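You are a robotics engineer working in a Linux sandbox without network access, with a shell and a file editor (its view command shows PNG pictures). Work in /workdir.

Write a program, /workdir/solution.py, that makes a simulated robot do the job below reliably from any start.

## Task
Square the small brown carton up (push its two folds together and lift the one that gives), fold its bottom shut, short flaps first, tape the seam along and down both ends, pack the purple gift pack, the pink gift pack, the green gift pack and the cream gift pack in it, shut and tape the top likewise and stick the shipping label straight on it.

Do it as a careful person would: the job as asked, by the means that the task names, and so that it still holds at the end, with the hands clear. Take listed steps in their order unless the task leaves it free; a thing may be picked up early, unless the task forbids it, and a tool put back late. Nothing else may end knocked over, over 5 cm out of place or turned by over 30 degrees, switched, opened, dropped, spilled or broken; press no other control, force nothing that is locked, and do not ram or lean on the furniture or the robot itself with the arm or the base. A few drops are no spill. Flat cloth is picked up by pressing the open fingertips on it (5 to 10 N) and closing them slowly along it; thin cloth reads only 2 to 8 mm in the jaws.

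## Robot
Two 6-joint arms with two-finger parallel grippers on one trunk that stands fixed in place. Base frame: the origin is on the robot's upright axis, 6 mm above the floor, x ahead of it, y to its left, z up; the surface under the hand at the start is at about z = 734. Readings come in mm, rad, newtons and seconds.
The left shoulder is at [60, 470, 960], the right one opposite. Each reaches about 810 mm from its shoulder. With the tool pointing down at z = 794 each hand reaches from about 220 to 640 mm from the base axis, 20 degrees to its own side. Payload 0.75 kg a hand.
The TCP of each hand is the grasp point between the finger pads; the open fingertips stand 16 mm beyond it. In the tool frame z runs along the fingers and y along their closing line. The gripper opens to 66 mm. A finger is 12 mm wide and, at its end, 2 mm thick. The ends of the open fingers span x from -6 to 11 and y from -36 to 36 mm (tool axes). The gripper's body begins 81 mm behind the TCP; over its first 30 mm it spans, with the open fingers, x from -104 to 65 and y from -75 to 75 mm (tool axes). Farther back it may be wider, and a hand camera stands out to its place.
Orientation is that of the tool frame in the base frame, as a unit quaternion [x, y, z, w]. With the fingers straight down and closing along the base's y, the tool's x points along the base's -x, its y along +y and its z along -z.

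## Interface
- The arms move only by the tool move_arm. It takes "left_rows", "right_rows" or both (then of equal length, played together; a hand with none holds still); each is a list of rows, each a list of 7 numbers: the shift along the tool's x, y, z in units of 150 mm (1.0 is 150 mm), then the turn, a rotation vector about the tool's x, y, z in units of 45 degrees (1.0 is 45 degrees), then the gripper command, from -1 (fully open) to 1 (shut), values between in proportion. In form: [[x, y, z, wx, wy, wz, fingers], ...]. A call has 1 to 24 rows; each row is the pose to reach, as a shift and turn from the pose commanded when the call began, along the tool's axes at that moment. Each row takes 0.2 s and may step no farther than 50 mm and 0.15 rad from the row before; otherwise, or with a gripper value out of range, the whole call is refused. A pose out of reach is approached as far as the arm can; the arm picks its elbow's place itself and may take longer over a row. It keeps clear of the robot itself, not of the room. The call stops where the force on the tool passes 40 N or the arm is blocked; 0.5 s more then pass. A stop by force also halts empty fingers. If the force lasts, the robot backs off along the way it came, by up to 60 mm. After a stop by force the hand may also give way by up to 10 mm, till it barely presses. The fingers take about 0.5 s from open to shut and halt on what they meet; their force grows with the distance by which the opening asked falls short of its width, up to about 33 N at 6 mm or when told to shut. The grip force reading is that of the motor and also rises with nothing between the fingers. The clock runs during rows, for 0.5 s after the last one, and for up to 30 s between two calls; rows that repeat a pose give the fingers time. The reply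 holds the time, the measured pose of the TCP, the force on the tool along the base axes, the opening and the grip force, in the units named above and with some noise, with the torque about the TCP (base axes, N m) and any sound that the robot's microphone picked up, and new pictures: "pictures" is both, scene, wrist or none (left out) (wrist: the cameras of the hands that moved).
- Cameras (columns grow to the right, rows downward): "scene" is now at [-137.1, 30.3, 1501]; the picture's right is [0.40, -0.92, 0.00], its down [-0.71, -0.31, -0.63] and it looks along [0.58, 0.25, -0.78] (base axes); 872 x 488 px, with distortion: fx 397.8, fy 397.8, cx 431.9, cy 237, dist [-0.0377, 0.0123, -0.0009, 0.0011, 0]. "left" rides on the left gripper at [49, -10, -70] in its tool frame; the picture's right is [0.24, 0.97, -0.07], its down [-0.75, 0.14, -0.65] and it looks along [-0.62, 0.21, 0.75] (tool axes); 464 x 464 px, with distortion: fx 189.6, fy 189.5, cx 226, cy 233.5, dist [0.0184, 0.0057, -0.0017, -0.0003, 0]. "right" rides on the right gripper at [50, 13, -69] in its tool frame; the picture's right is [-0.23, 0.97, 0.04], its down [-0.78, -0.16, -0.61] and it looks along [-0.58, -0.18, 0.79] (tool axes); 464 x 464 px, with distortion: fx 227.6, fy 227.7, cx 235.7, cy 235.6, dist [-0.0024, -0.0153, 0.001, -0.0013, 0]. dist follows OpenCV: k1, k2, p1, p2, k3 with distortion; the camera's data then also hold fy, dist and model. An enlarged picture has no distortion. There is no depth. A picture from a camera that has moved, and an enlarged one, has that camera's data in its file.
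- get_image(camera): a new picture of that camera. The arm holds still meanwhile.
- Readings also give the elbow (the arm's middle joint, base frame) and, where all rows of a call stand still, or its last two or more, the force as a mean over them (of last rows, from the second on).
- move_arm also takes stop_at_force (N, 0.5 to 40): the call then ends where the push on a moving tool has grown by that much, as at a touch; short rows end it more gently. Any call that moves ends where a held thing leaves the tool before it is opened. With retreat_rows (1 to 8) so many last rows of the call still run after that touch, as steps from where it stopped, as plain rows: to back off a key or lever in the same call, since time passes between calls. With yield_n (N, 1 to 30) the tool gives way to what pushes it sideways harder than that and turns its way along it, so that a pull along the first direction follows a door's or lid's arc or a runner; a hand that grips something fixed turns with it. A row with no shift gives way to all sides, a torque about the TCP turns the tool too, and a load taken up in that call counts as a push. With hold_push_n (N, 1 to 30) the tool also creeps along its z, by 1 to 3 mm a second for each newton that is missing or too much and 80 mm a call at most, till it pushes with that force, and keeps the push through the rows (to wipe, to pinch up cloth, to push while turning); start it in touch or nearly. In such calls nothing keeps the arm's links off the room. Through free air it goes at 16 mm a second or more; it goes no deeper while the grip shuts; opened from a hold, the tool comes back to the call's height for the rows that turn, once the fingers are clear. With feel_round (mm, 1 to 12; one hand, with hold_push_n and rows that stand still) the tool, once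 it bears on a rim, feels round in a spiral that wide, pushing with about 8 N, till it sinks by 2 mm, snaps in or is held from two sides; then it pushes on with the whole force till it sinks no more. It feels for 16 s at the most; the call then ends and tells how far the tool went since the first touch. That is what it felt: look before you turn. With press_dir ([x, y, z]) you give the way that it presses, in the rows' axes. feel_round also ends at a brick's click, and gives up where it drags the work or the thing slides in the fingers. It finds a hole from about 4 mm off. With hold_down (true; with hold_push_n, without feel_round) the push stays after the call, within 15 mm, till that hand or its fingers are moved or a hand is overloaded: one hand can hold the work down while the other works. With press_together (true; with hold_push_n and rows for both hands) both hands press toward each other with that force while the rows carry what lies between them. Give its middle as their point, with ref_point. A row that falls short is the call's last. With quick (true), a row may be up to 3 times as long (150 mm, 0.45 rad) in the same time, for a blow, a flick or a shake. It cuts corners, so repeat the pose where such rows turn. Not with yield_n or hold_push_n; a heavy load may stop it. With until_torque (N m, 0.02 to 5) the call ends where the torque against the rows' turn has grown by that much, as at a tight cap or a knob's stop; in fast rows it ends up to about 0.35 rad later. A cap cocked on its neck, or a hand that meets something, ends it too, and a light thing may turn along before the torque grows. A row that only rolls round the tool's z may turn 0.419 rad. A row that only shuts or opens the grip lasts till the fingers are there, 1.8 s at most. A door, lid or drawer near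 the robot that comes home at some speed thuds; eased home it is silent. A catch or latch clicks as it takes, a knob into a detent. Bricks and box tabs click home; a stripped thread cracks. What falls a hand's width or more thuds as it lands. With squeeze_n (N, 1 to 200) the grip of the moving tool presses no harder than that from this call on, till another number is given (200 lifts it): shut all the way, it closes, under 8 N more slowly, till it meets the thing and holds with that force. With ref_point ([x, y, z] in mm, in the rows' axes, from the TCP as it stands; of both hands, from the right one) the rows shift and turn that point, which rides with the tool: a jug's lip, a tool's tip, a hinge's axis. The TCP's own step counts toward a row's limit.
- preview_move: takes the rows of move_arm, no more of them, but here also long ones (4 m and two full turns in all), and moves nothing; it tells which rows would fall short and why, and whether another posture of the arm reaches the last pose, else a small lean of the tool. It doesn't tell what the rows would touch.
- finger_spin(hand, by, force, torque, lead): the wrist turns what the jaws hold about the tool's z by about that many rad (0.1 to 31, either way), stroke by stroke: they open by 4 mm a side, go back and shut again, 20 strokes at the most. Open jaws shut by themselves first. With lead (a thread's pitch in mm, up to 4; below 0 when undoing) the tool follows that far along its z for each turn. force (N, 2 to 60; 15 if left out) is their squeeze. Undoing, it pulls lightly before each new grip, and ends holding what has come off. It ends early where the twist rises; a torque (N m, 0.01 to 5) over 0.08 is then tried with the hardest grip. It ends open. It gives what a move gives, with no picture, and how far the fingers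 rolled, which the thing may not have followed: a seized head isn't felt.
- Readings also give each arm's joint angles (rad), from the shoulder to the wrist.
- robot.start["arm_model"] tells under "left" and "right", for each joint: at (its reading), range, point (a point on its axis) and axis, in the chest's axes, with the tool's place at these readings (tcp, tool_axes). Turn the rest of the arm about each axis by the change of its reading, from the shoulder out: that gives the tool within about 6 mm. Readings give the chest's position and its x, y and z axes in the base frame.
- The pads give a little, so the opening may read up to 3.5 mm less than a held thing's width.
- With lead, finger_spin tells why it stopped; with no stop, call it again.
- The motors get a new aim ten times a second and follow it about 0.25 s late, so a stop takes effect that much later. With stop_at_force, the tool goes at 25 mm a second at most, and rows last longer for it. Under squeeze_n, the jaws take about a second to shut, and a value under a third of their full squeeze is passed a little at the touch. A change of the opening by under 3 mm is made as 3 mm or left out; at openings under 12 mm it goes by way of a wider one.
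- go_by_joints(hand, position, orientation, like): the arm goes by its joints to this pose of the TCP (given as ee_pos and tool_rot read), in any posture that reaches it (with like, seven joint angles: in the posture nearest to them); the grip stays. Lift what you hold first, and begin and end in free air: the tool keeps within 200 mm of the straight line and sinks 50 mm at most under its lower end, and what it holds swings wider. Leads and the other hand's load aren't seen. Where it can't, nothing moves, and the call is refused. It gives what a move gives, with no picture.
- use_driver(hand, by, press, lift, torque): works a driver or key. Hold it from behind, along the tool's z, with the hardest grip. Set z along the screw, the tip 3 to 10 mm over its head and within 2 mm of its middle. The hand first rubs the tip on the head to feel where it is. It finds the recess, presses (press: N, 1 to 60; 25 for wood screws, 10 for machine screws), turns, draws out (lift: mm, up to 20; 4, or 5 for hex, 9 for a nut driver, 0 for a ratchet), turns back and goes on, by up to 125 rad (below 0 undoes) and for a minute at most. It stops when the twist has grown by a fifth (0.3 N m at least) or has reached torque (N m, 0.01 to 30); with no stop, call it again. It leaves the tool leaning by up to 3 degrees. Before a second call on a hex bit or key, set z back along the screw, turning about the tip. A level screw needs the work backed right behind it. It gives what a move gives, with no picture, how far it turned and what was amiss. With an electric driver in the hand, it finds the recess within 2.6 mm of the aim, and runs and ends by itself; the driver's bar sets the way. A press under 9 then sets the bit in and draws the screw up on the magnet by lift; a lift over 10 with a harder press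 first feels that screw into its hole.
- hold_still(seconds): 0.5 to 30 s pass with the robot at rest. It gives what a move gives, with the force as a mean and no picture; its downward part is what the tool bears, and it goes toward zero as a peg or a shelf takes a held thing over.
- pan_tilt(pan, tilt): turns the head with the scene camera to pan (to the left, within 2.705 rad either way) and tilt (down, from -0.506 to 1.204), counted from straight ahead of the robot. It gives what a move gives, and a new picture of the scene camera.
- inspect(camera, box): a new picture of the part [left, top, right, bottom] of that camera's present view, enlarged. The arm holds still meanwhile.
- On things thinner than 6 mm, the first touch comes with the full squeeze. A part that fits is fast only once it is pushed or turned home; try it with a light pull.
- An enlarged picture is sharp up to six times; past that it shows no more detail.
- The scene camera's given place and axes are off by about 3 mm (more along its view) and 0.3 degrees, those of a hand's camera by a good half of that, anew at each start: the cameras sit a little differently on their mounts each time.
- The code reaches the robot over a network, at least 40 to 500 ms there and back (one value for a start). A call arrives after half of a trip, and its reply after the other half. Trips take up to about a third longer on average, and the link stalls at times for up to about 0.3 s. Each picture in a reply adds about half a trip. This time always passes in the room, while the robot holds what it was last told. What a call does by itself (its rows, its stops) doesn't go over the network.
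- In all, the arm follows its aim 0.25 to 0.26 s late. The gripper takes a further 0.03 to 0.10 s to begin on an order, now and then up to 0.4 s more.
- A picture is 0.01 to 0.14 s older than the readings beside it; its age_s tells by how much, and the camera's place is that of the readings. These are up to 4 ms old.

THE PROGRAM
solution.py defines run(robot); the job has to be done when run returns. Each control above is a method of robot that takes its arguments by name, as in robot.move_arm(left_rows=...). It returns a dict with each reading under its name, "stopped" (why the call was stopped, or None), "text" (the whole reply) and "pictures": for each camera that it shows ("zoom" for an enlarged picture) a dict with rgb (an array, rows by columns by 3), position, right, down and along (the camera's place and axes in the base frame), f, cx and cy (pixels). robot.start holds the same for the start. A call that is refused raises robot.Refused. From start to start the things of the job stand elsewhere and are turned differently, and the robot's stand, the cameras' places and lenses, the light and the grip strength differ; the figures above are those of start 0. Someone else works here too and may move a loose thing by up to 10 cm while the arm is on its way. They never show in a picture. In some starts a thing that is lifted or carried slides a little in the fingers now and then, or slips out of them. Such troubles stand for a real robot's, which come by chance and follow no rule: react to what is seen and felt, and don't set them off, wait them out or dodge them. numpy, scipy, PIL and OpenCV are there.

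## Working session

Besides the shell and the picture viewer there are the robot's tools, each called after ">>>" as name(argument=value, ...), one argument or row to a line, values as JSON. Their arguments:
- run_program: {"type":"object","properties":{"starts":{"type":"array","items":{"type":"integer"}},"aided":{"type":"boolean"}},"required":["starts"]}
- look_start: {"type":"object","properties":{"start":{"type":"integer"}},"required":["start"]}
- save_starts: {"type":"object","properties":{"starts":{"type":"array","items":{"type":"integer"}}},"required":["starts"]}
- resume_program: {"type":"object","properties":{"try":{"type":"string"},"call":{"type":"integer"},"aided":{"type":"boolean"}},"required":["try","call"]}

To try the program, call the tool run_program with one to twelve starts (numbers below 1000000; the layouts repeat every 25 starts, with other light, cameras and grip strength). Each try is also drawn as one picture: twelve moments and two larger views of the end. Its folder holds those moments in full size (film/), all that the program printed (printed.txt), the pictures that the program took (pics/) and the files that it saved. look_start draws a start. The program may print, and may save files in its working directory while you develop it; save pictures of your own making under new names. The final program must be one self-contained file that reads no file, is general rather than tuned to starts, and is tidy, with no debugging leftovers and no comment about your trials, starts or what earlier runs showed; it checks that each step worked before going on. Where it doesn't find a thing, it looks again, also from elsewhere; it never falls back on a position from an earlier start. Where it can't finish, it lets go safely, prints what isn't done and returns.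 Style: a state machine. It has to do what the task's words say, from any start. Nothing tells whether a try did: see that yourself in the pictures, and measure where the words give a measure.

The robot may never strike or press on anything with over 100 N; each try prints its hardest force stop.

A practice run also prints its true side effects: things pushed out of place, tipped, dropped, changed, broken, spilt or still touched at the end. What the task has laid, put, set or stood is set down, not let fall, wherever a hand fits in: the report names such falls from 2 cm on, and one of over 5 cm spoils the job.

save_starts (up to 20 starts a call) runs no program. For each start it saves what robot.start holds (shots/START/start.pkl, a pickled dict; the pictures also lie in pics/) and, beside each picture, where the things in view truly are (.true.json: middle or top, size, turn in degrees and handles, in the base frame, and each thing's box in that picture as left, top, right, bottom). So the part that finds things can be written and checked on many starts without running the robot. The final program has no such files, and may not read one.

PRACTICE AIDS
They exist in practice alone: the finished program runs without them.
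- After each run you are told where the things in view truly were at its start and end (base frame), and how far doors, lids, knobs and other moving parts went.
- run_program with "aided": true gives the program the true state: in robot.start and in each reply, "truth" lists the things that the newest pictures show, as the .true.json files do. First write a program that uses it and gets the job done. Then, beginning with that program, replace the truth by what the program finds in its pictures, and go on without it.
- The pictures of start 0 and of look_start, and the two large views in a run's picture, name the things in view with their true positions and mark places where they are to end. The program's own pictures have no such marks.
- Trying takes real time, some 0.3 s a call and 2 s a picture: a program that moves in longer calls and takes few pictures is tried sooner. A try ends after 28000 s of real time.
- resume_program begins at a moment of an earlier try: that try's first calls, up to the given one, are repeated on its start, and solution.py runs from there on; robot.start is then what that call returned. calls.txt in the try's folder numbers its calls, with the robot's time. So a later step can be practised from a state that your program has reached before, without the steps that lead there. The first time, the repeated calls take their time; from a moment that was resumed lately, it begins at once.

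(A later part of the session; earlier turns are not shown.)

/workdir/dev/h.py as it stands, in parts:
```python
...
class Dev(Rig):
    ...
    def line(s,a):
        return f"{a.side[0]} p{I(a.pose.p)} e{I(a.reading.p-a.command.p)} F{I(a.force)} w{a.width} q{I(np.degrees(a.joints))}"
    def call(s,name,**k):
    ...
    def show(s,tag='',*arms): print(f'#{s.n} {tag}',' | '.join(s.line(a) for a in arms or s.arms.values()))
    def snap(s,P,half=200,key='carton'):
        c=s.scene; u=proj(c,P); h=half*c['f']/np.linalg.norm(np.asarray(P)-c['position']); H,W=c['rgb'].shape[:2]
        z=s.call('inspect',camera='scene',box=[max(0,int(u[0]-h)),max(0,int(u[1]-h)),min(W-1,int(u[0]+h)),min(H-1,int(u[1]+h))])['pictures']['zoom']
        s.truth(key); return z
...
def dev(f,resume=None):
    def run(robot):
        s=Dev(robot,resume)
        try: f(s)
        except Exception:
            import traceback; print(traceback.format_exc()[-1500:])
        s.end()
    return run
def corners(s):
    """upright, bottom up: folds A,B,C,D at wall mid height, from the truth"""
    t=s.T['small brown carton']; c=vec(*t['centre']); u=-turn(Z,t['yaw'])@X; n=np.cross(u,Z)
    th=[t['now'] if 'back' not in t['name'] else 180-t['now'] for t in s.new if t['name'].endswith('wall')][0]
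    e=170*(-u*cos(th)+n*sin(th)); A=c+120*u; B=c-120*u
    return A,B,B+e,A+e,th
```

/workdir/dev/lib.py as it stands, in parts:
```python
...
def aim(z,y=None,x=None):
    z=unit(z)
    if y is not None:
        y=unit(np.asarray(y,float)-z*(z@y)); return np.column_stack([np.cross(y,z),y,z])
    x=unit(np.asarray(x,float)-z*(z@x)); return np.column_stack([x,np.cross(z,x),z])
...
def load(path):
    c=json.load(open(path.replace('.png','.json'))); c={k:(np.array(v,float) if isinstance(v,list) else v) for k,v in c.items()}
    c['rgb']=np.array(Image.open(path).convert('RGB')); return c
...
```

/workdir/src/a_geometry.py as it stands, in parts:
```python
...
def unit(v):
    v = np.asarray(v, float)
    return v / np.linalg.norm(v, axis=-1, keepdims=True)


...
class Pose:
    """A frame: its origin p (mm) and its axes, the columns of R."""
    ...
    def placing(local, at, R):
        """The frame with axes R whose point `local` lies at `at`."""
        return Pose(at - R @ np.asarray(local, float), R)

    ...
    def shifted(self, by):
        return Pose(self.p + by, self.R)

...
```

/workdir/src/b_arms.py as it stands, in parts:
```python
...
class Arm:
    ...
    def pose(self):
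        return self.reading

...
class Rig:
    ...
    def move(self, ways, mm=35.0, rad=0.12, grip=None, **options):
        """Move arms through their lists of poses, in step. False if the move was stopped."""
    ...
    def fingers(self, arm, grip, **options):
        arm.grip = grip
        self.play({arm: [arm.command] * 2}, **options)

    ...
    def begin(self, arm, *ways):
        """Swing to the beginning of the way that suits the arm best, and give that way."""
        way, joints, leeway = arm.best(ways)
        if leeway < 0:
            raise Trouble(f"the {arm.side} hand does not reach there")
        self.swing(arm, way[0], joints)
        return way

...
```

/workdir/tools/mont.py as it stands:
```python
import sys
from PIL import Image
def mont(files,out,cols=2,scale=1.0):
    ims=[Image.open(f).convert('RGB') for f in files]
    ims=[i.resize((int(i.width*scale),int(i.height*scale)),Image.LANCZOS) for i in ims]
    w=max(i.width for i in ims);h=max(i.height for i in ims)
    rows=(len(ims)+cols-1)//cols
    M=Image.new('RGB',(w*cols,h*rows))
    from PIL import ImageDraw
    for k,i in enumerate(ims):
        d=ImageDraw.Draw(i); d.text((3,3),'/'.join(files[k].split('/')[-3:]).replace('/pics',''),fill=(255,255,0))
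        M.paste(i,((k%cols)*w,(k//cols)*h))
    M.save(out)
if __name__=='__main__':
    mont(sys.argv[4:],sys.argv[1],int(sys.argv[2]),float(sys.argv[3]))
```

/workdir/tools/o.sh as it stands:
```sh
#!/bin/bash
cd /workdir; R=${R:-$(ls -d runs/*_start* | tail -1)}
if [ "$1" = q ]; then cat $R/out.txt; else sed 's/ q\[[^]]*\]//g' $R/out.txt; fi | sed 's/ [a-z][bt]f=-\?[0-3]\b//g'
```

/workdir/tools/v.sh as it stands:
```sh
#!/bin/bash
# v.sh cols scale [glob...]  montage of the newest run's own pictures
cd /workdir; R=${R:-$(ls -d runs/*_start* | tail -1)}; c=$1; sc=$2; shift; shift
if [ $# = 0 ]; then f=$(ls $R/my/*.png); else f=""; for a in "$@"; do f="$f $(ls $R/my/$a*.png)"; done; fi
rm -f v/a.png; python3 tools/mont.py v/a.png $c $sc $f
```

>>> resume_program(
  try="022_start1",
  call=110,
  aided=true,
)

```text
start 1: the program ran to its end; ended at 400 s after 42 calls; force stops 0; side effects: none; picture: runs/023_start1/film.png
truly, at the start (base frame, mm): small brown carton middle [378.0, 60.0, 737.0], turned -99.0 degrees; purple gift pack middle [364.0, 347.0, 752.0], turned -127.0 degrees; small brown carton inside top [334.0, 67.0, 824.0], turned -99.0 degrees; pink gift pack middle [479.0, 327.0, 752.0], turned -82.0 degrees; green gift pack middle [597.0, 325.0, 752.0], turned -115.0 degrees; cream gift pack middle [710.0, 328.0, 752.0], turned -96.0 degrees; shipping label middle [672.0, -265.0, 811.0], turned -93.0 degrees; small brown carton back wall middle [352.0, -108.0, 747.0], turned to 178.0 degrees (shut 90.0, open 0.0); small brown carton back bottom flap middle [260.0, -94.0, 747.0], turned to 0.0 degrees (shut 90.0, open 0.0); small brown carton back top flap middle [445.0, -122.0, 747.0], turned to 0.0 degrees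 (shut 90.0, open 0.0); small brown carton left wall middle [383.0, 95.0, 744.0], turned to 2.0 degrees (shut 90.0, open 0.0); small brown carton front bottom flap middle [285.0, 74.0, 737.0], turned to 0.0 degrees (shut 90.0, open 0.0); small brown carton front top flap middle [471.0, 46.0, 737.0], turned to 0.0 degrees (shut 90.0, open 0.0); small brown carton left bottom flap middle [294.0, 108.0, 744.0], turned to 0.0 degrees (shut 90.0, open 0.0); small brown carton left top flap middle [472.0, 81.0, 744.0], turned to 0.0 degrees (shut 90.0, open 0.0); red tape gun middle [443.0, -438.0, 765.0], turned 4.0 degrees
truly, at the end (base frame, mm): small brown carton middle [343.0, -86.0, 872.0], turned -67.0 degrees; purple gift pack middle [364.0, 348.0, 752.0], turned -126.0 degrees; small brown carton inside top [422.0, -52.0, 917.0], turned -67.0 degrees; pink gift pack middle [479.0, 340.0, 752.0], turned -85.0 degrees; green gift pack middle [597.0, 325.0, 752.0], turned -115.0 degrees; cream gift pack middle [710.0, 328.0, 752.0], turned -96.0 degrees; shipping label middle [672.0, -265.0, 811.0], turned -93.0 degrees; small brown carton back bottom flap middle [515.0, -63.0, 966.0], turned to -0.8 degrees (shut 90.0, open 0.0); small brown carton back wall middle [515.0, -64.0, 872.0], turned to 106.4 degrees (shut 90.0, open 0.0); small brown carton right bottom flap middle [477.0, -189.0, 962.0], turned to -2.3 degrees (shut 90.0, open 0.0); small brown carton left bottom flap middle [381.0, 36.0, 962.0], turned to 1.4 degrees (shut 90.0, open 0.0); small brown carton front bottom flap middle [342.0, -87.0, 966.0], turned to -1.4 degrees (shut 90.0, open 0.0); small brown carton right wall middle [477.0, -187.0, 872.0], turned to 73.6 degrees (shut 90.0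, open 0.0); small brown carton left wall middle [381.0, 37.0, 872.0], turned to 73.6 degrees (shut 90.0, open 0.0); small brown carton back top flap middle [514.0, -64.0, 778.0], turned to 1.2 degrees (shut 90.0, open 0.0); small brown carton right top flap middle [477.0, -188.0, 782.0], turned to -1.3 degrees (shut 90.0, open 0.0)
truly, parts that move: small brown carton back wall turns from 90 (shut) to 0 (open) degrees: 178 at the start, 90 to 178 on the way, 106.4 at the end; small brown carton back bottom flap turns from 90 (shut) to 0 (open) degrees: 0 at the start, -9.5 to 0 on the way, -0.8 at the end; small brown carton back top flap turns from 90 (shut) to 0 (open) degrees: 0 at the start, 0 to 1.4 on the way, 1.2 at the end; small brown carton left wall turns from 90 (shut) to 0 (open) degrees: 2 at the start, 2 to 90 on the way, 73.6 at the end; small brown carton front bottom flap turns from 90 (shut) to 0 (open) degrees: 0 at the start, -3.5 to 0 on the way, -1.4 at the end; small brown carton front top flap turns from 90 (shut) to 0 (open) degrees: 0 at the start, -2.5 to 3.6 on the way, 0.7 at the end; small brown carton left bottom flap turns from 90 (shut) to 0 (open) degrees: 0 at the start, -3.7 to 3.6 on the way, 1.4 at the end; small brown carton left top flap turns from 90 (shut) to 0 (open) degrees: 0 at the start, -1.3 to 0 on the way, -1.2 at the end
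```

```bash
cd /workdir && sed -i 's/f=-\\?0\\b/f=-\\?[0-3]\\b/; s/$/ /' tools/o.sh && sed -i 's/ *$//' tools/o.sh && tools/o.sh | sed 's/ [bl]w=[0-9]*//g' ; tools/v.sh 6 0.29
```

```text
#112 TRUTH [ [322,-6,881] yaw -71.0 tilt 92] rbf=5 rw=74
#118 TRUTH [ [343,-22,872] yaw -70.0 tilt 90] rw=72
#120 85 l p[378,62,935] e[0,4,-6] F[-5,7,0] w65.5
#121 TRUTH [ [343,-84,872] yaw -67.0 tilt 90] rw=74
#123 TRUTH [ [343,-85,872] yaw -67.0 tilt 90] rw=74
#124 85 l p[377,62,935] e[-1,4,-5] F[-5,7,-1] w65.5
#125 TRUTH [ [343,-85,872] yaw -67.0 tilt 90] rw=74
#127 TRUTH [ [343,-85,872] yaw -67.0 tilt 90] rw=74
#129 85 l p[378,61,934] e[0,3,-6] F[-5,7,-1] w65.5
#130 TRUTH [ [343,-85,872] yaw -67.0 tilt 90] rw=74
#132 TRUTH [ [343,-86,872] yaw -67.0 tilt 90] rw=74
#135 85 l p[377,60,934] e[0,2,-7] F[-5,8,-1] w65.5
#136 TRUTH [ [343,-86,872] yaw -67.0 tilt 90] rw=74
#138 TRUTH [ [343,-86,872] yaw -67.0 tilt 90] rw=74
#140   !! ['left hand out of reach, approached as far as the arm can: row 5 (row 5: joint 6 at its end (1 is at the shoulder); short by 4.0 mm and 0.035 rad)']
#141   !! ['left hand out of reach, approached as far as the arm can: row 1 (row 1: joint 6 at its end (1 is at the shoulder); short by 10.0 mm and 0.105 rad)']
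#141 10 l p[335,83,1066] e[0,0,0] F[-1,2,-2] w65.5
#142 TRUTH [ [343,-86,872] yaw -67.0 tilt 90] rw=74
#143   !! ['left hand out of reach, approached as far as the arm can: row 1 (row 1: joint 6 at its end (1 is at the shoulder); short by 11.0 mm and 0.105 rad)']
#143 25 l p[335,83,1066] e[0,0,0] F[-1,1,-2] w65.5
#144 TRUTH [ [343,-86,872] yaw -67.0 tilt 90] rw=74
#145   !! ['left hand out of reach, approached as far as the arm can: row 1 (row 1: joint 6 at its end (1 is at the shoulder); short by 12.0 mm and 0.105 rad)']
#145 45 l p[335,83,1066] e[0,0,0] F[0,0,-1] w65.5
#146 TRUTH [ [343,-86,872] yaw -67.0 tilt 90] rw=74
#147   !! ['left hand out of reach, approached as far as the arm can: row 1 (row 1: joint 6 at its end (1 is at the shoulder); short by 11.0 mm and 0.07 rad)']
#147 70 l p[335,83,1066] e[0,0,0] F[-2,2,-3] w65.5
#148 TRUTH [ [343,-86,872] yaw -67.0 tilt 90] rw=74
#149   !! ['left hand out of reach, approached as far as the arm can: row 1 (row 1: joint 6 at its end (1 is at the shoulder); short by 10.0 mm and 0.052 rad)']
#149 88 l p[336,84,1067] e[0,0,0] F[-2,0,0] w65.5
#150 TRUTH [ [343,-86,872] yaw -67.0 tilt 90] rw=74
#151   !! ['left hand out of reach, approached as far as the arm can: row 1 (row 1: joint 6 at its end (1 is at the shoulder); short by 13.0 mm and 0.122 rad)']
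#152 TRUTH [ [343,-86,872] yaw -67.0 tilt 90] rw=74
```

View /workdir/v/a.png

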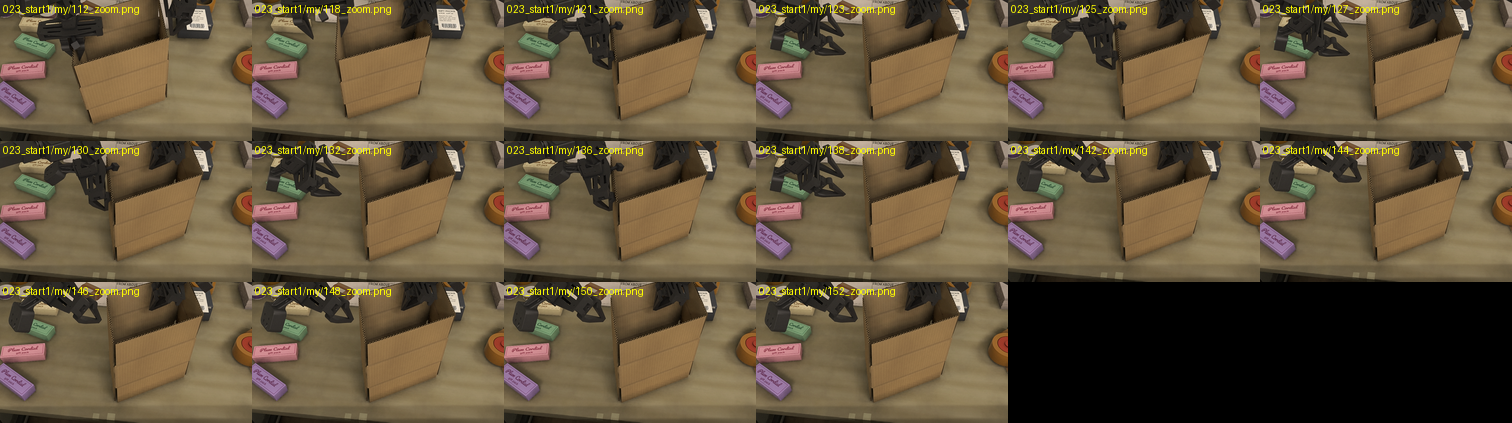

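```bash
cd /workdir && ls runs/023_start1/film | head -20; python3 tools/mont.py v/a.png 3 0.6 runs/022_start1/my/106_zoom.png runs/022_start1/my/110_zoom.png $(ls runs/023_start1/film/* | head -1); head -5 runs/023_start1/full.txt | cut -c1-200; sed -n '100,113p' runs/023_start1/calls.txt | cut -c1-150
```

```text
00_182s.png
01_193s.png
02_205s.png
03_216s.png
04_251s.png
05_264s.png
06_264s.png
07_280s.png
08_317s.png
09_354s.png
10_384s.png
11_400s.png
#111 t=252.8 move_arm r p[388,-106,1050] e[2,-38,85] F[0,0,-4] w65.9 q[45,22,62,9,89,-45]
#112 t=None inspect
#113 t=258.9 move_arm r p[467,-82,1045] e[83,28,-33] F[-2,-2,1] w65.9 q[36,37,40,22,91,105]
#114 t=261.1 move_arm r p[472,-79,972] e[3,5,-80] F[5,7,9] w65.9 q[36,35,59,23,74,119]
#115 t=262.8 move_arm r p[471,-78,970] e[-4,4,-11] F[6,7,7] w0.0 q[36,35,59,23,73,119]
100 205.5 s inspect
101 208.9 s move_arm
102 209.2 s inspect
103 212.3 s move_arm
104 212.6 s inspect
105 216.0 s move_arm
106 216.3 s inspect
107 219.6 s move_arm
108 219.9 s inspect
109 250.8 s hold_still
110 251.1 s inspect
111 252.8 s move_arm
112 253.1 s inspect
113 258.9 s move_arm
```

View /workdir/v/a.png

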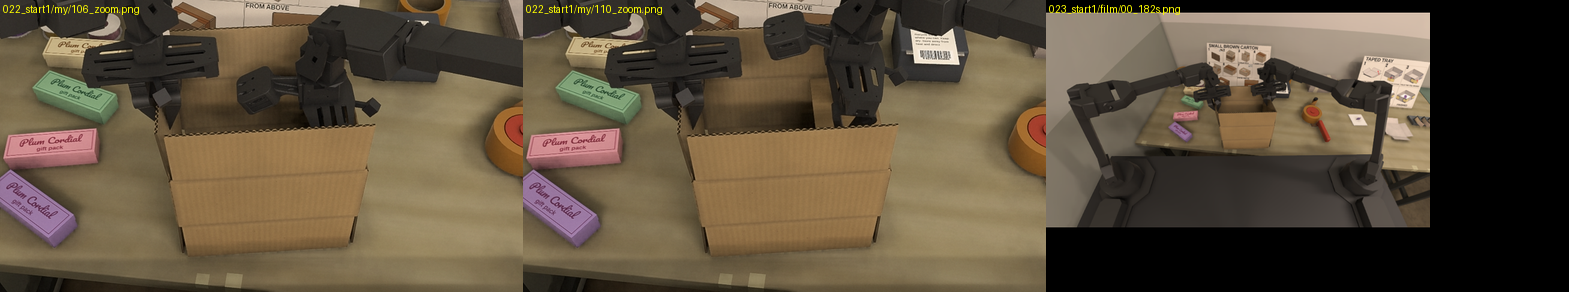

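```bash
cd /workdir && grep -v inspect runs/022_start1/full.txt | cut -c1-140 | tail -12; python3 tools/mont.py v/a.png 4 0.45 runs/022_start1/my/{096,100,104}_zoom.png runs/023_start1/my/112_zoom.png runs/023_start1/film/0[1-4]*
```

```text
#89 t=186.0 move_arm r p[407,-121,956] e[-1,1,-10] F[4,3,2] w33.3 q[45,28,69,0,83,46]
#90 t=187.3 move_arm r p[407,-122,1030] e[0,1,64] F[-7,-7,-4] w33.3 q[45,29,54,0,98,46]
#92 t=193.1 move_arm r p[381,-147,983] e[-28,-26,-51] F[1,0,-3] w65.9 q[28,7,110,58,52,-95]
#93 t=195.5 move_arm r p[387,-95,970] e[4,49,-33] F[-6,-10,0] w65.9 q[41,17,88,23,59,-58]
#95 t=198.3 move_arm r p[386,-137,982] e[1,-51,7] F[6,5,-2] w65.9 q[29,9,107,57,52,-93]
#97 t=201.8 move_arm r p[386,-63,934] e[3,75,-64] F[-6,-10,3] w65.9 q[50,33,65,3,79,-40]
#99 t=205.5 move_arm r p[385,-119,980] e[0,-59,45] F[6,4,0] w65.9 q[34,11,101,45,52,-80]
#101 t=209.1 move_arm r p[387,-67,909] e[1,54,-91] F[3,5,5] w65.9 q[51,36,65,0,79,-39]
#103 t=212.5 move_arm r p[385,-89,968] e[-2,-21,54] F[6,6,0] w65.9 q[42,18,87,23,59,-58]
#105 t=216.2 move_arm r p[382,-86,875] e[-3,3,-114] F[7,10,1] w65.9 q[50,35,74,0,72,-41]
#107 t=219.9 move_arm r p[385,-67,941] e[-3,21,45] F[6,9,0] w65.9 q[48,28,73,9,71,-44]
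#109 t=251.1 hold_still
```

View /workdir/v/a.png

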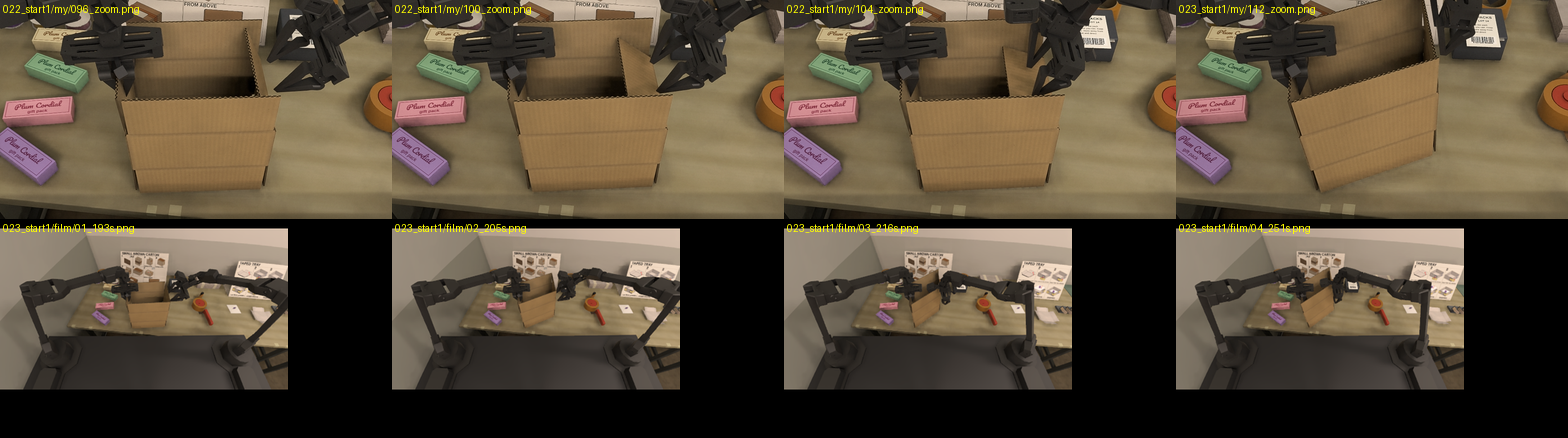

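```bash
cd /workdir
cat > dev/x.py <<'E'
"""experiment helpers"""
from h import *
TIP=(0,0,16)
def wall(F,k,th=90,z=None):
    """hinge frame of wall k: x along, y inward, z up"""
    e=vec(sin(th),-cos(th),0); nl=np.cross(e,Z)
    p,y,h={'l':(120*Y,nl,47),'r':(-120*Y,-nl,47),'f':(-85*e,X,50.5),'b':(85*e,-X,50.5)}[k]
    return F@Pose(p-2*y+Z*h,aim(Z,y=y))
def pinch(W,along,up,lean=0,sg=1):
    return W@Pose.placing(TIP,vec(along,0,up),aim(-Z*cos(lean)+X*sin(lean),x=X*sg))
def push(W,ph,r=60,along=0,t=None,sg=1):
    t=float(np.interp(ph,[0,90,130],[45,15,0])) if t is None else t
    return W@Pose.placing((5*sg,0,16),X*along+r*(Y*sin(ph)+Z*cos(ph))+2*(-Y*cos(ph)+Z*sin(ph)),aim(-Z*cos(t)+Y*sin(t),x=Y*sg))
def frame(s):
    A,B,C,D,th=corners(s); u=unit(A-B)
    return Pose((A+C)/2+2*np.cross(u,Z),aim(Z,y=u)),th
E
cat > solution.py <<'E'
import sys; sys.path.insert(0,'/workdir/dev')
from x import *
def f(s):
    L,R=s.left,s.right
    M=vec(420,0,872); s.snap(M); F0,th=frame(s)
    def two(F,t,up): return {L:pinch(wall(F,'l',t),20,24+up),R:pinch(wall(F,'r',t),20,24+up,sg=-1)}
    s.move(two(F0,th,10)); s.move(two(Pose((380,10,872)),60,10),mm=15); s.move(two(Pose((380,0,872)),95,10),mm=15); s.move(two(Pose((380,0,872)),130,10),mm=15); s.snap(M)
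    F=Pose(M); s.move(two(F,100,10),mm=15); s.move(two(F,72,10),mm=15); s.move(two(F,72,-2),mm=5); s.snap(M)
    s.fingers(L,0);s.fingers(R,0); s.move({a:a.pose.shifted(Z*80) for a in (L,R)}); s.snap(M); F,th=frame(s)
    g=pinch(wall(F,'f',th),-65,32,20); 
    s.move({L:s.begin(L,[g.shifted(Z*80),g])},mm=20); s.fingers(L,SHUT); s.show('',L); s.snap(M); F,th=frame(s)
    Fa=lambda t:F@Pose(85*(vec(sin(t),-cos(t),0)-vec(sin(th),-cos(th),0)))
    Wr=lambda t:wall(Fa(t),'r',t)
    p0=push(Wr(th),0,20).shifted(-Wr(th).R[:,1]*25)
    s.move({R:s.begin(R,[p0.shifted(Z*110),p0])},grip=OPEN)
    s.move({R:[push(Wr(t),0,20) for t in (th,(th+90)/2,90)]},mm=8); s.show('',R); s.snap(M)
    W=Wr(90)
    s.move({R:[push(W,a,r) for a,r in((10,35),(25,50),(45,60))]},mm=8); s.snap(M)
    s.move({R:[push(W,a) for a in (60,75,90,105)]},mm=8); s.snap(M)
    s.move({R:[push(W,a) for a in (75,45,15)]},mm=15); s.snap(M)
    s.move({R:[push(W,a) for a in (45,60,75,90,105)]},mm=8); s.call('hold_still',seconds=30); s.snap(M)
    s.move({R:[push(W,a) for a in (75,45,15)]},mm=15); s.snap(M)
run=dev(f,('020',60))
E
python3 tools/dry.py
```

```text
DRY #81 right limit [44,25,89,46,37,-248]
DRY #83 right limit [51,37,58,17,61,-216]
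DRY #85 right limit [55,64,12,4,96,-206]
DRY #87 right limit [46,24,78,31,47,-231]
DRY #89 right limit [55,64,12,4,96,-206]
DRY #92 right limit [46,24,78,31,47,-231]
dry ok
```

```bash
cd /workdir && sed -i 's/s.begin(R,\[p0.shifted(Z\*110),p0\])}/s.begin(R,[p0.shifted(Z*110),p0,push(Wr(90),100)])[:2]}/' solution.py
```

```text
(no output)
```

>>> resume_program(
  try="020_start1",
  call=60,
  aided=true,
)

```text
start 1: the program ran to its end; ended at 165 s after 33 calls; force stops 0; side effects: order carton front bottom is still touched; picture: runs/024_start1/film.png
truly, at the start (base frame, mm): small brown carton middle [378.0, 60.0, 737.0], turned -99.0 degrees; purple gift pack middle [364.0, 347.0, 752.0], turned -127.0 degrees; small brown carton inside top [334.0, 67.0, 824.0], turned -99.0 degrees; pink gift pack middle [479.0, 327.0, 752.0], turned -82.0 degrees; green gift pack middle [597.0, 325.0, 752.0], turned -115.0 degrees; cream gift pack middle [710.0, 328.0, 752.0], turned -96.0 degrees; shipping label middle [672.0, -265.0, 811.0], turned -93.0 degrees; small brown carton back wall middle [352.0, -108.0, 747.0], turned to 178.0 degrees (shut 90.0, open 0.0); small brown carton back bottom flap middle [260.0, -94.0, 747.0], turned to 0.0 degrees (shut 90.0, open 0.0); small brown carton back top flap middle [445.0, -122.0, 747.0], turned to 0.0 degrees (shut 90.0, open 0.0); small brown carton left wall middle [383.0, 95.0, 744.0], turned to 2.0 degrees (shut 90.0, open 0.0); small brown carton front bottom flap middle [285.0, 74.0, 737.0], turned to 0.0 degrees (shut 90.0, open 0.0); small brown carton front top flap middle [471.0, 46.0, 737.0], turned to 0.0 degrees (shut 90.0, open 0.0); small brown carton left bottom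 flap middle [294.0, 108.0, 744.0], turned to 0.0 degrees (shut 90.0, open 0.0); small brown carton left top flap middle [472.0, 81.0, 744.0], turned to 0.0 degrees (shut 90.0, open 0.0); red tape gun middle [443.0, -438.0, 765.0], turned 4.0 degrees
truly, at the end (base frame, mm): small brown carton middle [318.0, 28.0, 872.0], turned -86.0 degrees; purple gift pack middle [364.0, 348.0, 752.0], turned -126.0 degrees; pink gift pack middle [479.0, 340.0, 752.0], turned -85.0 degrees; green gift pack middle [597.0, 325.0, 752.0], turned -115.0 degrees; cream gift pack middle [710.0, 328.0, 752.0], turned -96.0 degrees; shipping label middle [672.0, -265.0, 811.0], turned -93.0 degrees; small brown carton right bottom flap middle [405.0, -56.0, 962.0], turned to 1.0 degrees (shut 90.0, open 0.0); small brown carton front bottom flap middle [319.0, 28.0, 966.0], turned to 1.8 degrees (shut 90.0, open 0.0); small brown carton right wall middle [405.0, -57.0, 872.0], turned to 111.6 degrees (shut 90.0, open 0.0); small brown carton left bottom flap middle [387.0, 187.0, 962.0], turned to -1.3 degrees (shut 90.0, open 0.0); small brown carton left wall middle [388.0, 186.0, 872.0], turned to 111.6 degrees (shut 90.0, open 0.0); small brown carton back bottom flap middle [476.0, 101.0, 966.0], turned to -1.2 degrees (shut 90.0, open 0.0); small brown carton back wall middle [475.0, 101.0, 872.0], turned to 68.4 degrees (shut 90.0, open 0.0); small brown carton right top flap middle [405.0, -57.0, 782.0], turned to -0.0 degrees (shut 90.0, open 0.0); small brown carton front top flap middle [318.0, 28.0, 778.0], turned to 0.5 degrees (shut 90.0, open 0.0); small brown carton left top flap middle [387.0, 187.0, 782.0], turned to -1.3 degrees (shut 90.0, open 0.0)
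truly, parts that move: small brown carton back wall turns from 90 (shut) to 0 (open) degrees: 178 at the start, 45 to 178 on the way, 68.4 at the end; small brown carton back bottom flap turns from 90 (shut) to 0 (open) degrees: 0 at the start, -2.3 to 0 on the way, -1.2 at the end; small brown carton back top flap turns from 90 (shut) to 0 (open) degrees: 0 at the start, -0.8 to 1.7 on the way, 1.5 at the end; small brown carton left wall turns from 90 (shut) to 0 (open) degrees: 2 at the start, 2 to 135 on the way, 111.6 at the end; small brown carton front bottom flap turns from 90 (shut) to 0 (open) degrees: 0 at the start, -2 to 1.8 on the way, 1.8 at the end; small brown carton front top flap turns from 90 (shut) to 0 (open) degrees: 0 at the start, 0 to 1.4 on the way, 0.5 at the end; small brown carton left bottom flap turns from 90 (shut) to 0 (open) degrees: 0 at the start, -4.3 to 0.7 on the way, -1.3 at the end; small brown carton left top flap turns from 90 (shut) to 0 (open) degrees: 0 at the start, -1.5 to 0 on the way, -1.3 at the end
```

```bash
cd /workdir && sed -i 's/$/ /;s/ *$//' tools/o.sh && sed -i '$ s/$/ | sed "s\/ [bl]w=[0-9]*\/\/g"/' tools/o.sh && tools/o.sh ; tools/v.sh 6 0.29
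```

```text
#61 TRUTH [ [323,137,874] yaw -96.0 tilt 91] rw=31
#66 TRUTH [ [301,-68,887] yaw -88.0 tilt 96] lbf=-4 rbf=4 rw=128
#70 TRUTH [ [325,21,875] yaw -89.0 tilt 91] rw=73
#74 TRUTH [ [321,21,872] yaw -89.0 tilt 90] rw=72
#77  l p[318,93,961] e[0,3,-1] F[0,-1,2] w2.2
#78 TRUTH [ [319,28,872] yaw -86.0 tilt 90] rw=70
#81  r p[416,-109,936] e[-2,-4,-7] F[-6,-4,0] w65.9
#82 TRUTH [ [320,28,872] yaw -86.0 tilt 90] rw=90
#84 TRUTH [ [322,29,872] yaw -85.0 tilt 90] rw=119
#86 TRUTH [ [322,29,872] yaw -86.0 tilt 90] rbf=5 rw=135
#88 TRUTH [ [318,28,872] yaw -86.0 tilt 90] rw=111
#91 TRUTH [ [319,29,872] yaw -86.0 tilt 90] rw=135
#93 TRUTH [ [318,28,872] yaw -86.0 tilt 90] rw=112
```

View /workdir/v/a.png

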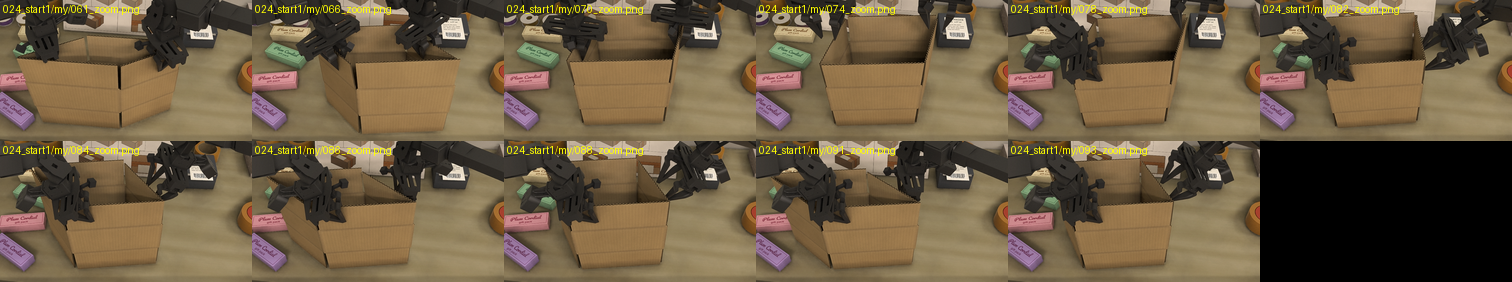

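```bash
cd /workdir
python3 - <<'E'
import json,cv2,numpy as np,math
ims=[]
for s in range(12):
    T={}
    for cam in('left','right','scene'):
        for t in json.load(open(f'shots/{s}/pics/000_{cam}.true.json'))['things']: T[t['name']]=t
    if s==0: print(T['purple gift pack'],T['shipping label'])
    im=np.full((330,620,3),255,np.uint8); P=lambda p:(int((560-p[1])/2),int((820-p[0])/2))
    for x in range(200,801,100): cv2.line(im,P((x,560)),P((x,-700)),(220,220,220)); cv2.putText(im,str(x),P((x,556)),0,.35,(0,0,0))
    for y in range(-600,501,100): cv2.line(im,P((160,y)),P((820,y)),(220,220,220) if y else (120,120,120))
    def rect(c,yaw,a0,a1,b0,b1,col):
        d=np.array([math.cos(math.radians(yaw)),math.sin(math.radians(yaw))]); n=np.array([-d[1],d[0]])
        cv2.polylines(im,[np.array([P(np.array(c[:2])+a*d+b*n) for a,b in((a0,b0),(a1,b0),(a1,b1),(a0,b1))])],True,col,1)
    for n,t in T.items():
        if n=='small brown carton': rect(t['centre'],t['yaw'],-120,290,-136,136,(0,100,180))
        if 'pack' in n and 'goal' not in n: rect(t['centre'],t['yaw'],-70,70,-24,24,(200,0,200))
        if 'gun' in n: rect(t['centre'],t['yaw'],-153,-20,-32,-6,(0,0,255)); rect(t['centre'],t['yaw'],-20,154,-62,62,(0,0,255))
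        if 'label' in n and 'goal' not in n: rect(t['centre'],t['yaw'],-38,38,-57,57,(0,0,0)); rect(t['centre'],t['yaw'],-60,60,-34,84,(90,90,90))
    cv2.putText(im,str(s),(580,25),0,.8,(0,0,0)); ims.append(im)
cv2.imwrite('v/a.png',np.vstack([np.hstack(ims[i:i+3]) for i in range(0,12,3)]))
E
```

```text
{'name': 'purple gift pack', 'centre': [483.0, 373.0, 751.0], 'size': [130.0, 45.0, 34.0], 'yaw': -100.0, 'tilt': 0, 'foot_top_z': [734.0, 768.0], 'box': [380, 190, 431, 228]} {'name': 'shipping label', 'centre': [625.0, -158.0, 809.0], 'size': [76.0, 114.0, 0.0], 'yaw': -92.0, 'tilt': 0, 'foot_top_z': [808.0, 810.0], 'box': [630, 199, 653, 213]}
```

View /workdir/v/a.png

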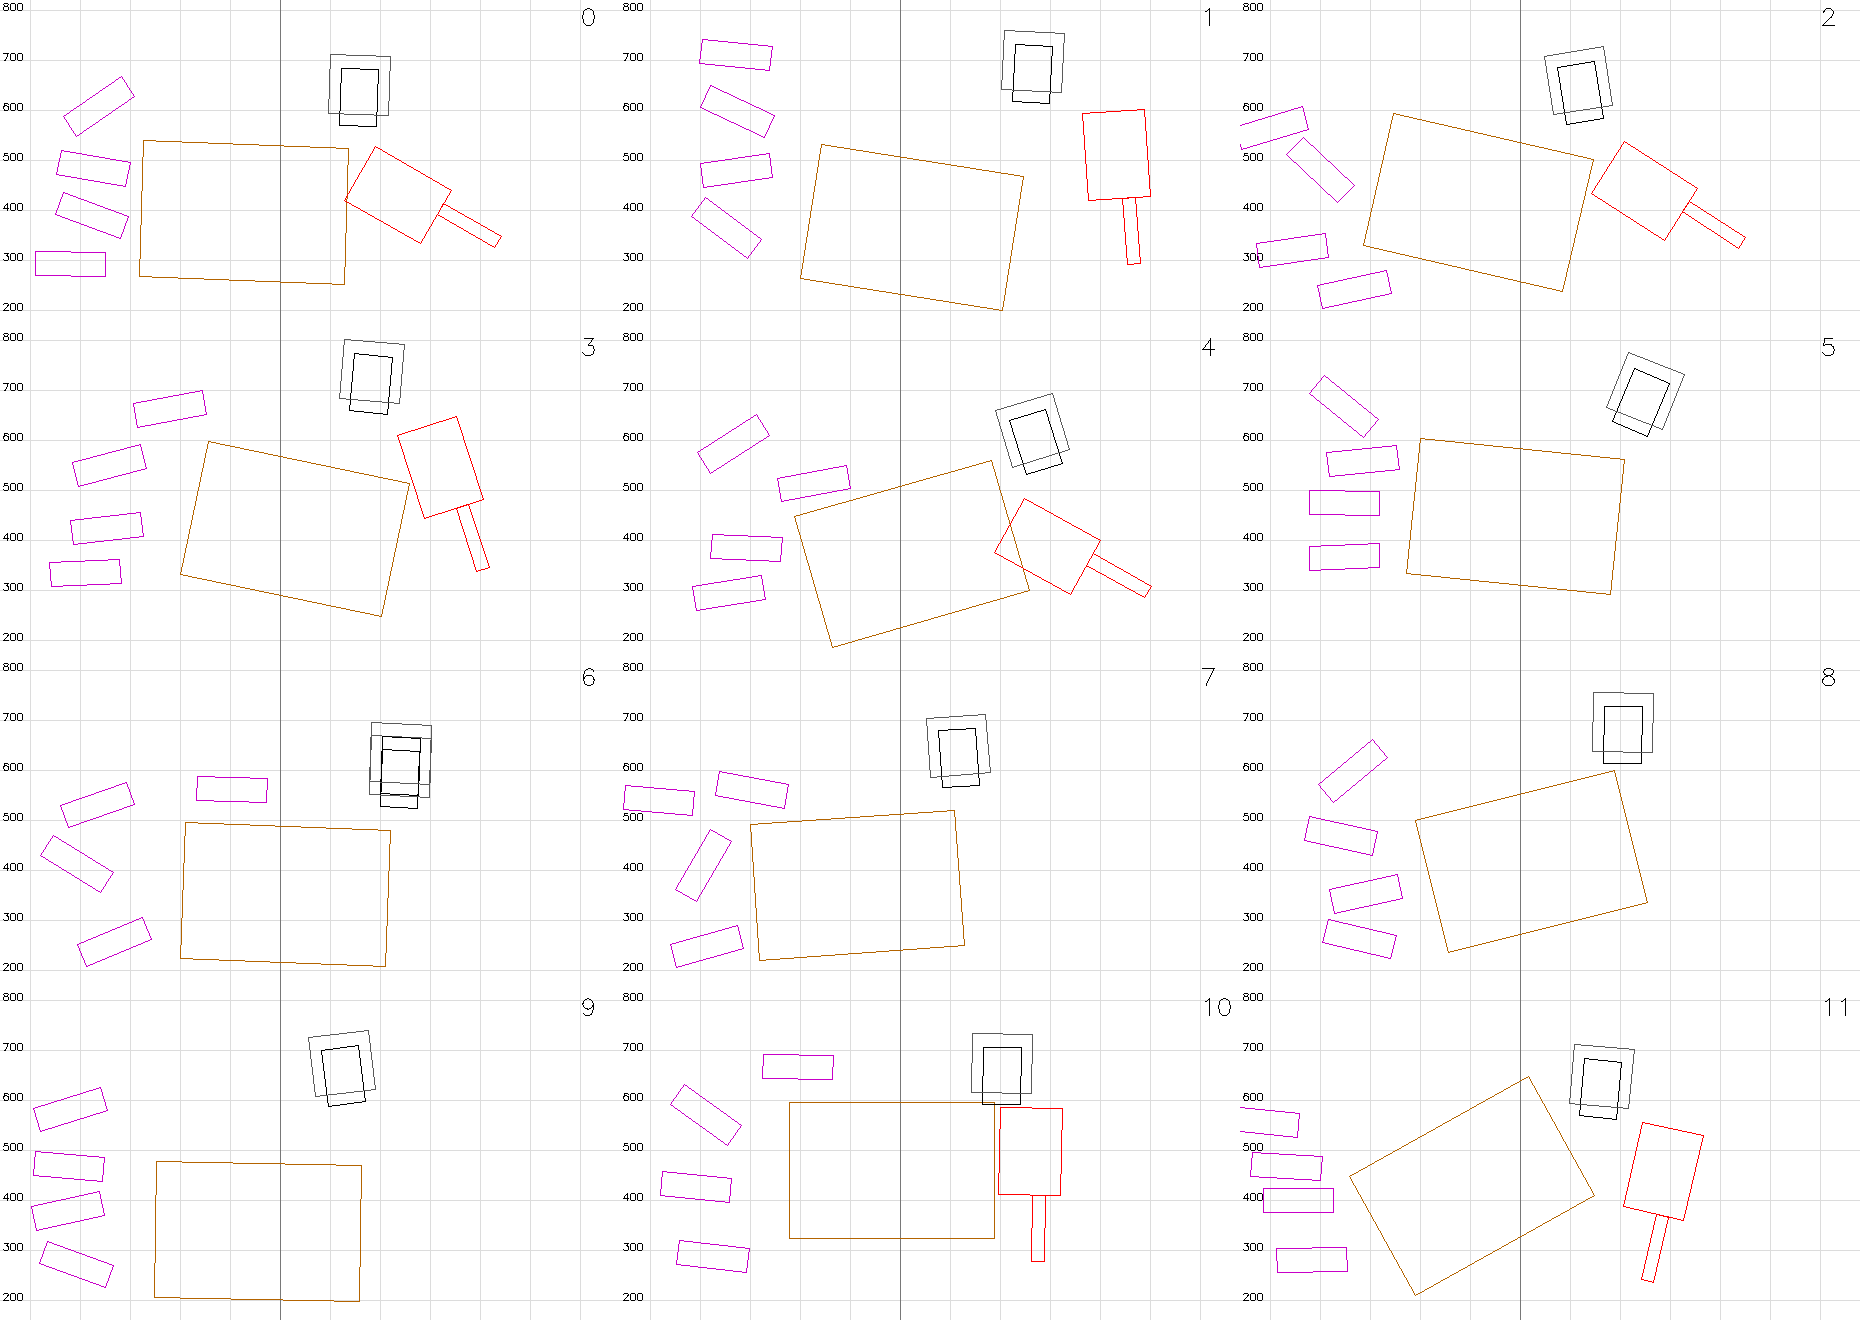

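```bash
cd /workdir && cat > solution.py <<'E'
import sys; sys.path.insert(0,'/workdir/dev')
from x import *
def f(s):
    L,R=s.left,s.right
    M=vec(380,0,872); s.snap(M); F0,th=frame(s); F=Pose(M)
    def two(F,t,up=30): return {L:pinch(wall(F,'l',t),10,26+up),R:pinch(wall(F,'r',t),10,26+up,sg=-1)}
    def go(a,b,up=30):
        w=[two(F,t,up) for t in np.linspace(a,b,6)]; s.move({k:[x[k] for x in w] for k in (L,R)},mm=15)
    for t,w in ((90,0),(90,30),(130,0),(130,30),(25,20)):
        go(th,t)
        if w: s.call('hold_still',seconds=w)
        s.fingers(R,0); s.move({R:R.pose.shifted(Z*75-Y*30)}); print(t,w,end=' '); s.snap(M); _,th=frame(s)
        s.move({L:two(F,th)[L]}); s.snap(M); F1,th=frame(s)
        g=two(F1,th,0)[R]; s.move({R:[g.shifted(Z*75),g]},mm=20); s.fingers(R,SHUT)
run=dev(f,('020',60))
E
python3 tools/dry.py
```

```text
dry ok
```

>>> resume_program(
  try="020_start1",
  call=60,
  aided=true,
)

```text
start 1: the program ran to its end; ended at 241 s after 44 calls; force stops 0; side effects: order carton left bottom is still touched; order carton right bottom is still touched; picture: runs/025_start1/film.png
truly, at the start (base frame, mm): small brown carton middle [378.0, 60.0, 737.0], turned -99.0 degrees; purple gift pack middle [364.0, 347.0, 752.0], turned -127.0 degrees; small brown carton inside top [334.0, 67.0, 824.0], turned -99.0 degrees; pink gift pack middle [479.0, 327.0, 752.0], turned -82.0 degrees; green gift pack middle [597.0, 325.0, 752.0], turned -115.0 degrees; cream gift pack middle [710.0, 328.0, 752.0], turned -96.0 degrees; shipping label middle [672.0, -265.0, 811.0], turned -93.0 degrees; small brown carton back wall middle [352.0, -108.0, 747.0], turned to 178.0 degrees (shut 90.0, open 0.0); small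 brown carton back bottom flap middle [260.0, -94.0, 747.0], turned to 0.0 degrees (shut 90.0, open 0.0); small brown carton back top flap middle [445.0, -122.0, 747.0], turned to 0.0 degrees (shut 90.0, open 0.0); small brown carton left wall middle [383.0, 95.0, 744.0], turned to 2.0 degrees (shut 90.0, open 0.0); small brown carton front bottom flap middle [285.0, 74.0, 737.0], turned to 0.0 degrees (shut 90.0, open 0.0); small brown carton front top flap middle [471.0, 46.0, 737.0], turned to 0.0 degrees (shut 90.0, open 0.0); small brown carton left bottom flap middle [294.0, 108.0, 744.0], turned to 0.0 degrees (shut 90.0, open 0.0); small brown carton left top flap middle [472.0, 81.0, 744.0], turned to 0.0 degrees (shut 90.0, open 0.0); red tape gun middle [443.0, -438.0, 765.0], turned 4.0 degrees
truly, at the end (base frame, mm): small brown carton middle [294.0, 43.0, 892.0], turned -92.0 degrees; purple gift pack middle [364.0, 348.0, 752.0], turned -126.0 degrees; small brown carton inside top [381.0, 37.0, 935.0], turned -92.0 degrees; pink gift pack middle [479.0, 340.0, 752.0], turned -85.0 degrees; green gift pack middle [597.0, 325.0, 752.0], turned -115.0 degrees; cream gift pack middle [710.0, 328.0, 752.0], turned -96.0 degrees; shipping label middle [672.0, -265.0, 811.0], turned -93.0 degrees; small brown carton right bottom flap middle [366.0, -127.0, 968.0], turned to 5.5 degrees (shut 90.0, open 0.0); small brown carton left bottom flap middle [376.0, 115.0, 986.0], turned to -5.9 degrees (shut 90.0, open 0.0); small brown carton left wall middle [372.0, 118.0, 896.0], turned to 58.8 degrees (shut 90.0, open 0.0); small brown carton right wall middle [362.0, -124.0, 879.0], turned to 58.8 degrees (shut 90.0, open 0.0); small brown carton back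 bottom flap middle [443.0, -56.0, 976.0], turned to -1.5 degrees (shut 90.0, open 0.0); small brown carton front bottom flap middle [294.0, 36.0, 986.0], turned to -1.4 degrees (shut 90.0, open 0.0); small brown carton back wall middle [440.0, -49.0, 883.0], turned to 121.2 degrees (shut 90.0, open 0.0); small brown carton left top flap middle [371.0, 125.0, 807.0], turned to -1.2 degrees (shut 90.0, open 0.0); small brown carton right top flap middle [360.0, -118.0, 789.0], turned to 0.1 degrees (shut 90.0, open 0.0)
truly, parts that move: small brown carton back wall turns from 90 (shut) to 0 (open) degrees: 178 at the start, 51.7 to 178 on the way, 121.2 at the end; small brown carton back bottom flap turns from 90 (shut) to 0 (open) degrees: 0 at the start, -5.5 to 0 on the way, -1.5 at the end; small brown carton back top flap turns from 90 (shut) to 0 (open) degrees: 0 at the start, 0 to 0.9 on the way, 0.9 at the end; small brown carton left wall turns from 90 (shut) to 0 (open) degrees: 2 at the start, 2 to 128.3 on the way, 58.8 at the end; small brown carton front bottom flap turns from 90 (shut) to 0 (open) degrees: 0 at the start, -3.5 to 2.5 on the way, -1.4 at the end; small brown carton front top flap turns from 90 (shut) to 0 (open) degrees: 0 at the start, 0 to 1.3 on the way, 1.2 at the end; small brown carton left bottom flap turns from 90 (shut) to 0 (open) degrees: 0 at the start, -7 to 3.8 on the way, -5.9 at the end; small brown carton left top flap turns from 90 (shut) to 0 (open) degrees: 0 at the start, -1.4 to 0 on the way, -1.2 at the end
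```

```bash
cd /workdir && cat runs/025*/out.txt | cut -c1-200
```

```text
#61 TRUTH [ [323,137,874] yaw -96.0 tilt 91] bbf=-2 bw=149 fbf=-1 ftf=1 lbf=-1 ltf=-1 lw=31 rbf=-1 rtf=0 rw=31
90 0 #65 TRUTH [ [321,-20,925] yaw -71.0 tilt 96] bbf=-1 bw=103 fbf=-2 lbf=3 ltf=-1 lw=77 rbf=-15 rtf=0 rw=77
#67 TRUTH [ [347,29,892] yaw -62.0 tilt 91] bbf=-1 bw=129 fbf=-1 ftf=1 lbf=-5 ltf=-1 lw=51 rbf=-4 rw=51
90 30 #74 TRUTH [ [381,42,897] yaw -35.0 tilt 91] bbf=-1 bw=142 fbf=-1 ftf=1 lbf=-4 ltf=-1 lw=38 rbf=-3 rw=38
#76 TRUTH [ [325,63,893] yaw -87.0 tilt 89] bbf=-1 bw=142 fbf=-1 ftf=1 lbf=-4 ltf=-1 lw=38 rbf=-3 rw=38
130 0 #82 TRUTH [ [330,-59,903] yaw -75.0 tilt 99] bbf=-1 btf=0 bw=64 fbf=-2 lbf=-5 ltf=-1 lw=116 rbf=1 rw=116
#84 TRUTH [ [370,-19,900] yaw -51.0 tilt 96] bbf=-1 bw=101 fbf=-1 ftf=1 lbf=-4 ltf=-1 lw=79 rbf=1 rw=79
130 30 #91 TRUTH [ [348,-58,917] yaw -68.0 tilt 95] bbf=-1 btf=1 bw=71 fbf=-2 lbf=4 ltf=-1 lw=109 rbf=9 rw=109
#93 TRUTH [ [355,-17,897] yaw -57.0 tilt 95] bbf=-1 bw=101 fbf=-1 ftf=1 lbf=-4 ltf=-1 lw=79 rbf=9 rw=79
25 20 #100 TRUTH [ [287,86,898] yaw -116.0 tilt 89] bbf=-2 bw=126 fbf=-1 ftf=1 lbf=-4 ltf=-1 lw=54 rbf=6 rw=54
#102 TRUTH [ [298,46,892] yaw -92.0 tilt 91] bbf=-2 bw=122 fbf=-1 ftf=1 lbf=-5 ltf=-1 lw=58 rbf=6 rw=58
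```

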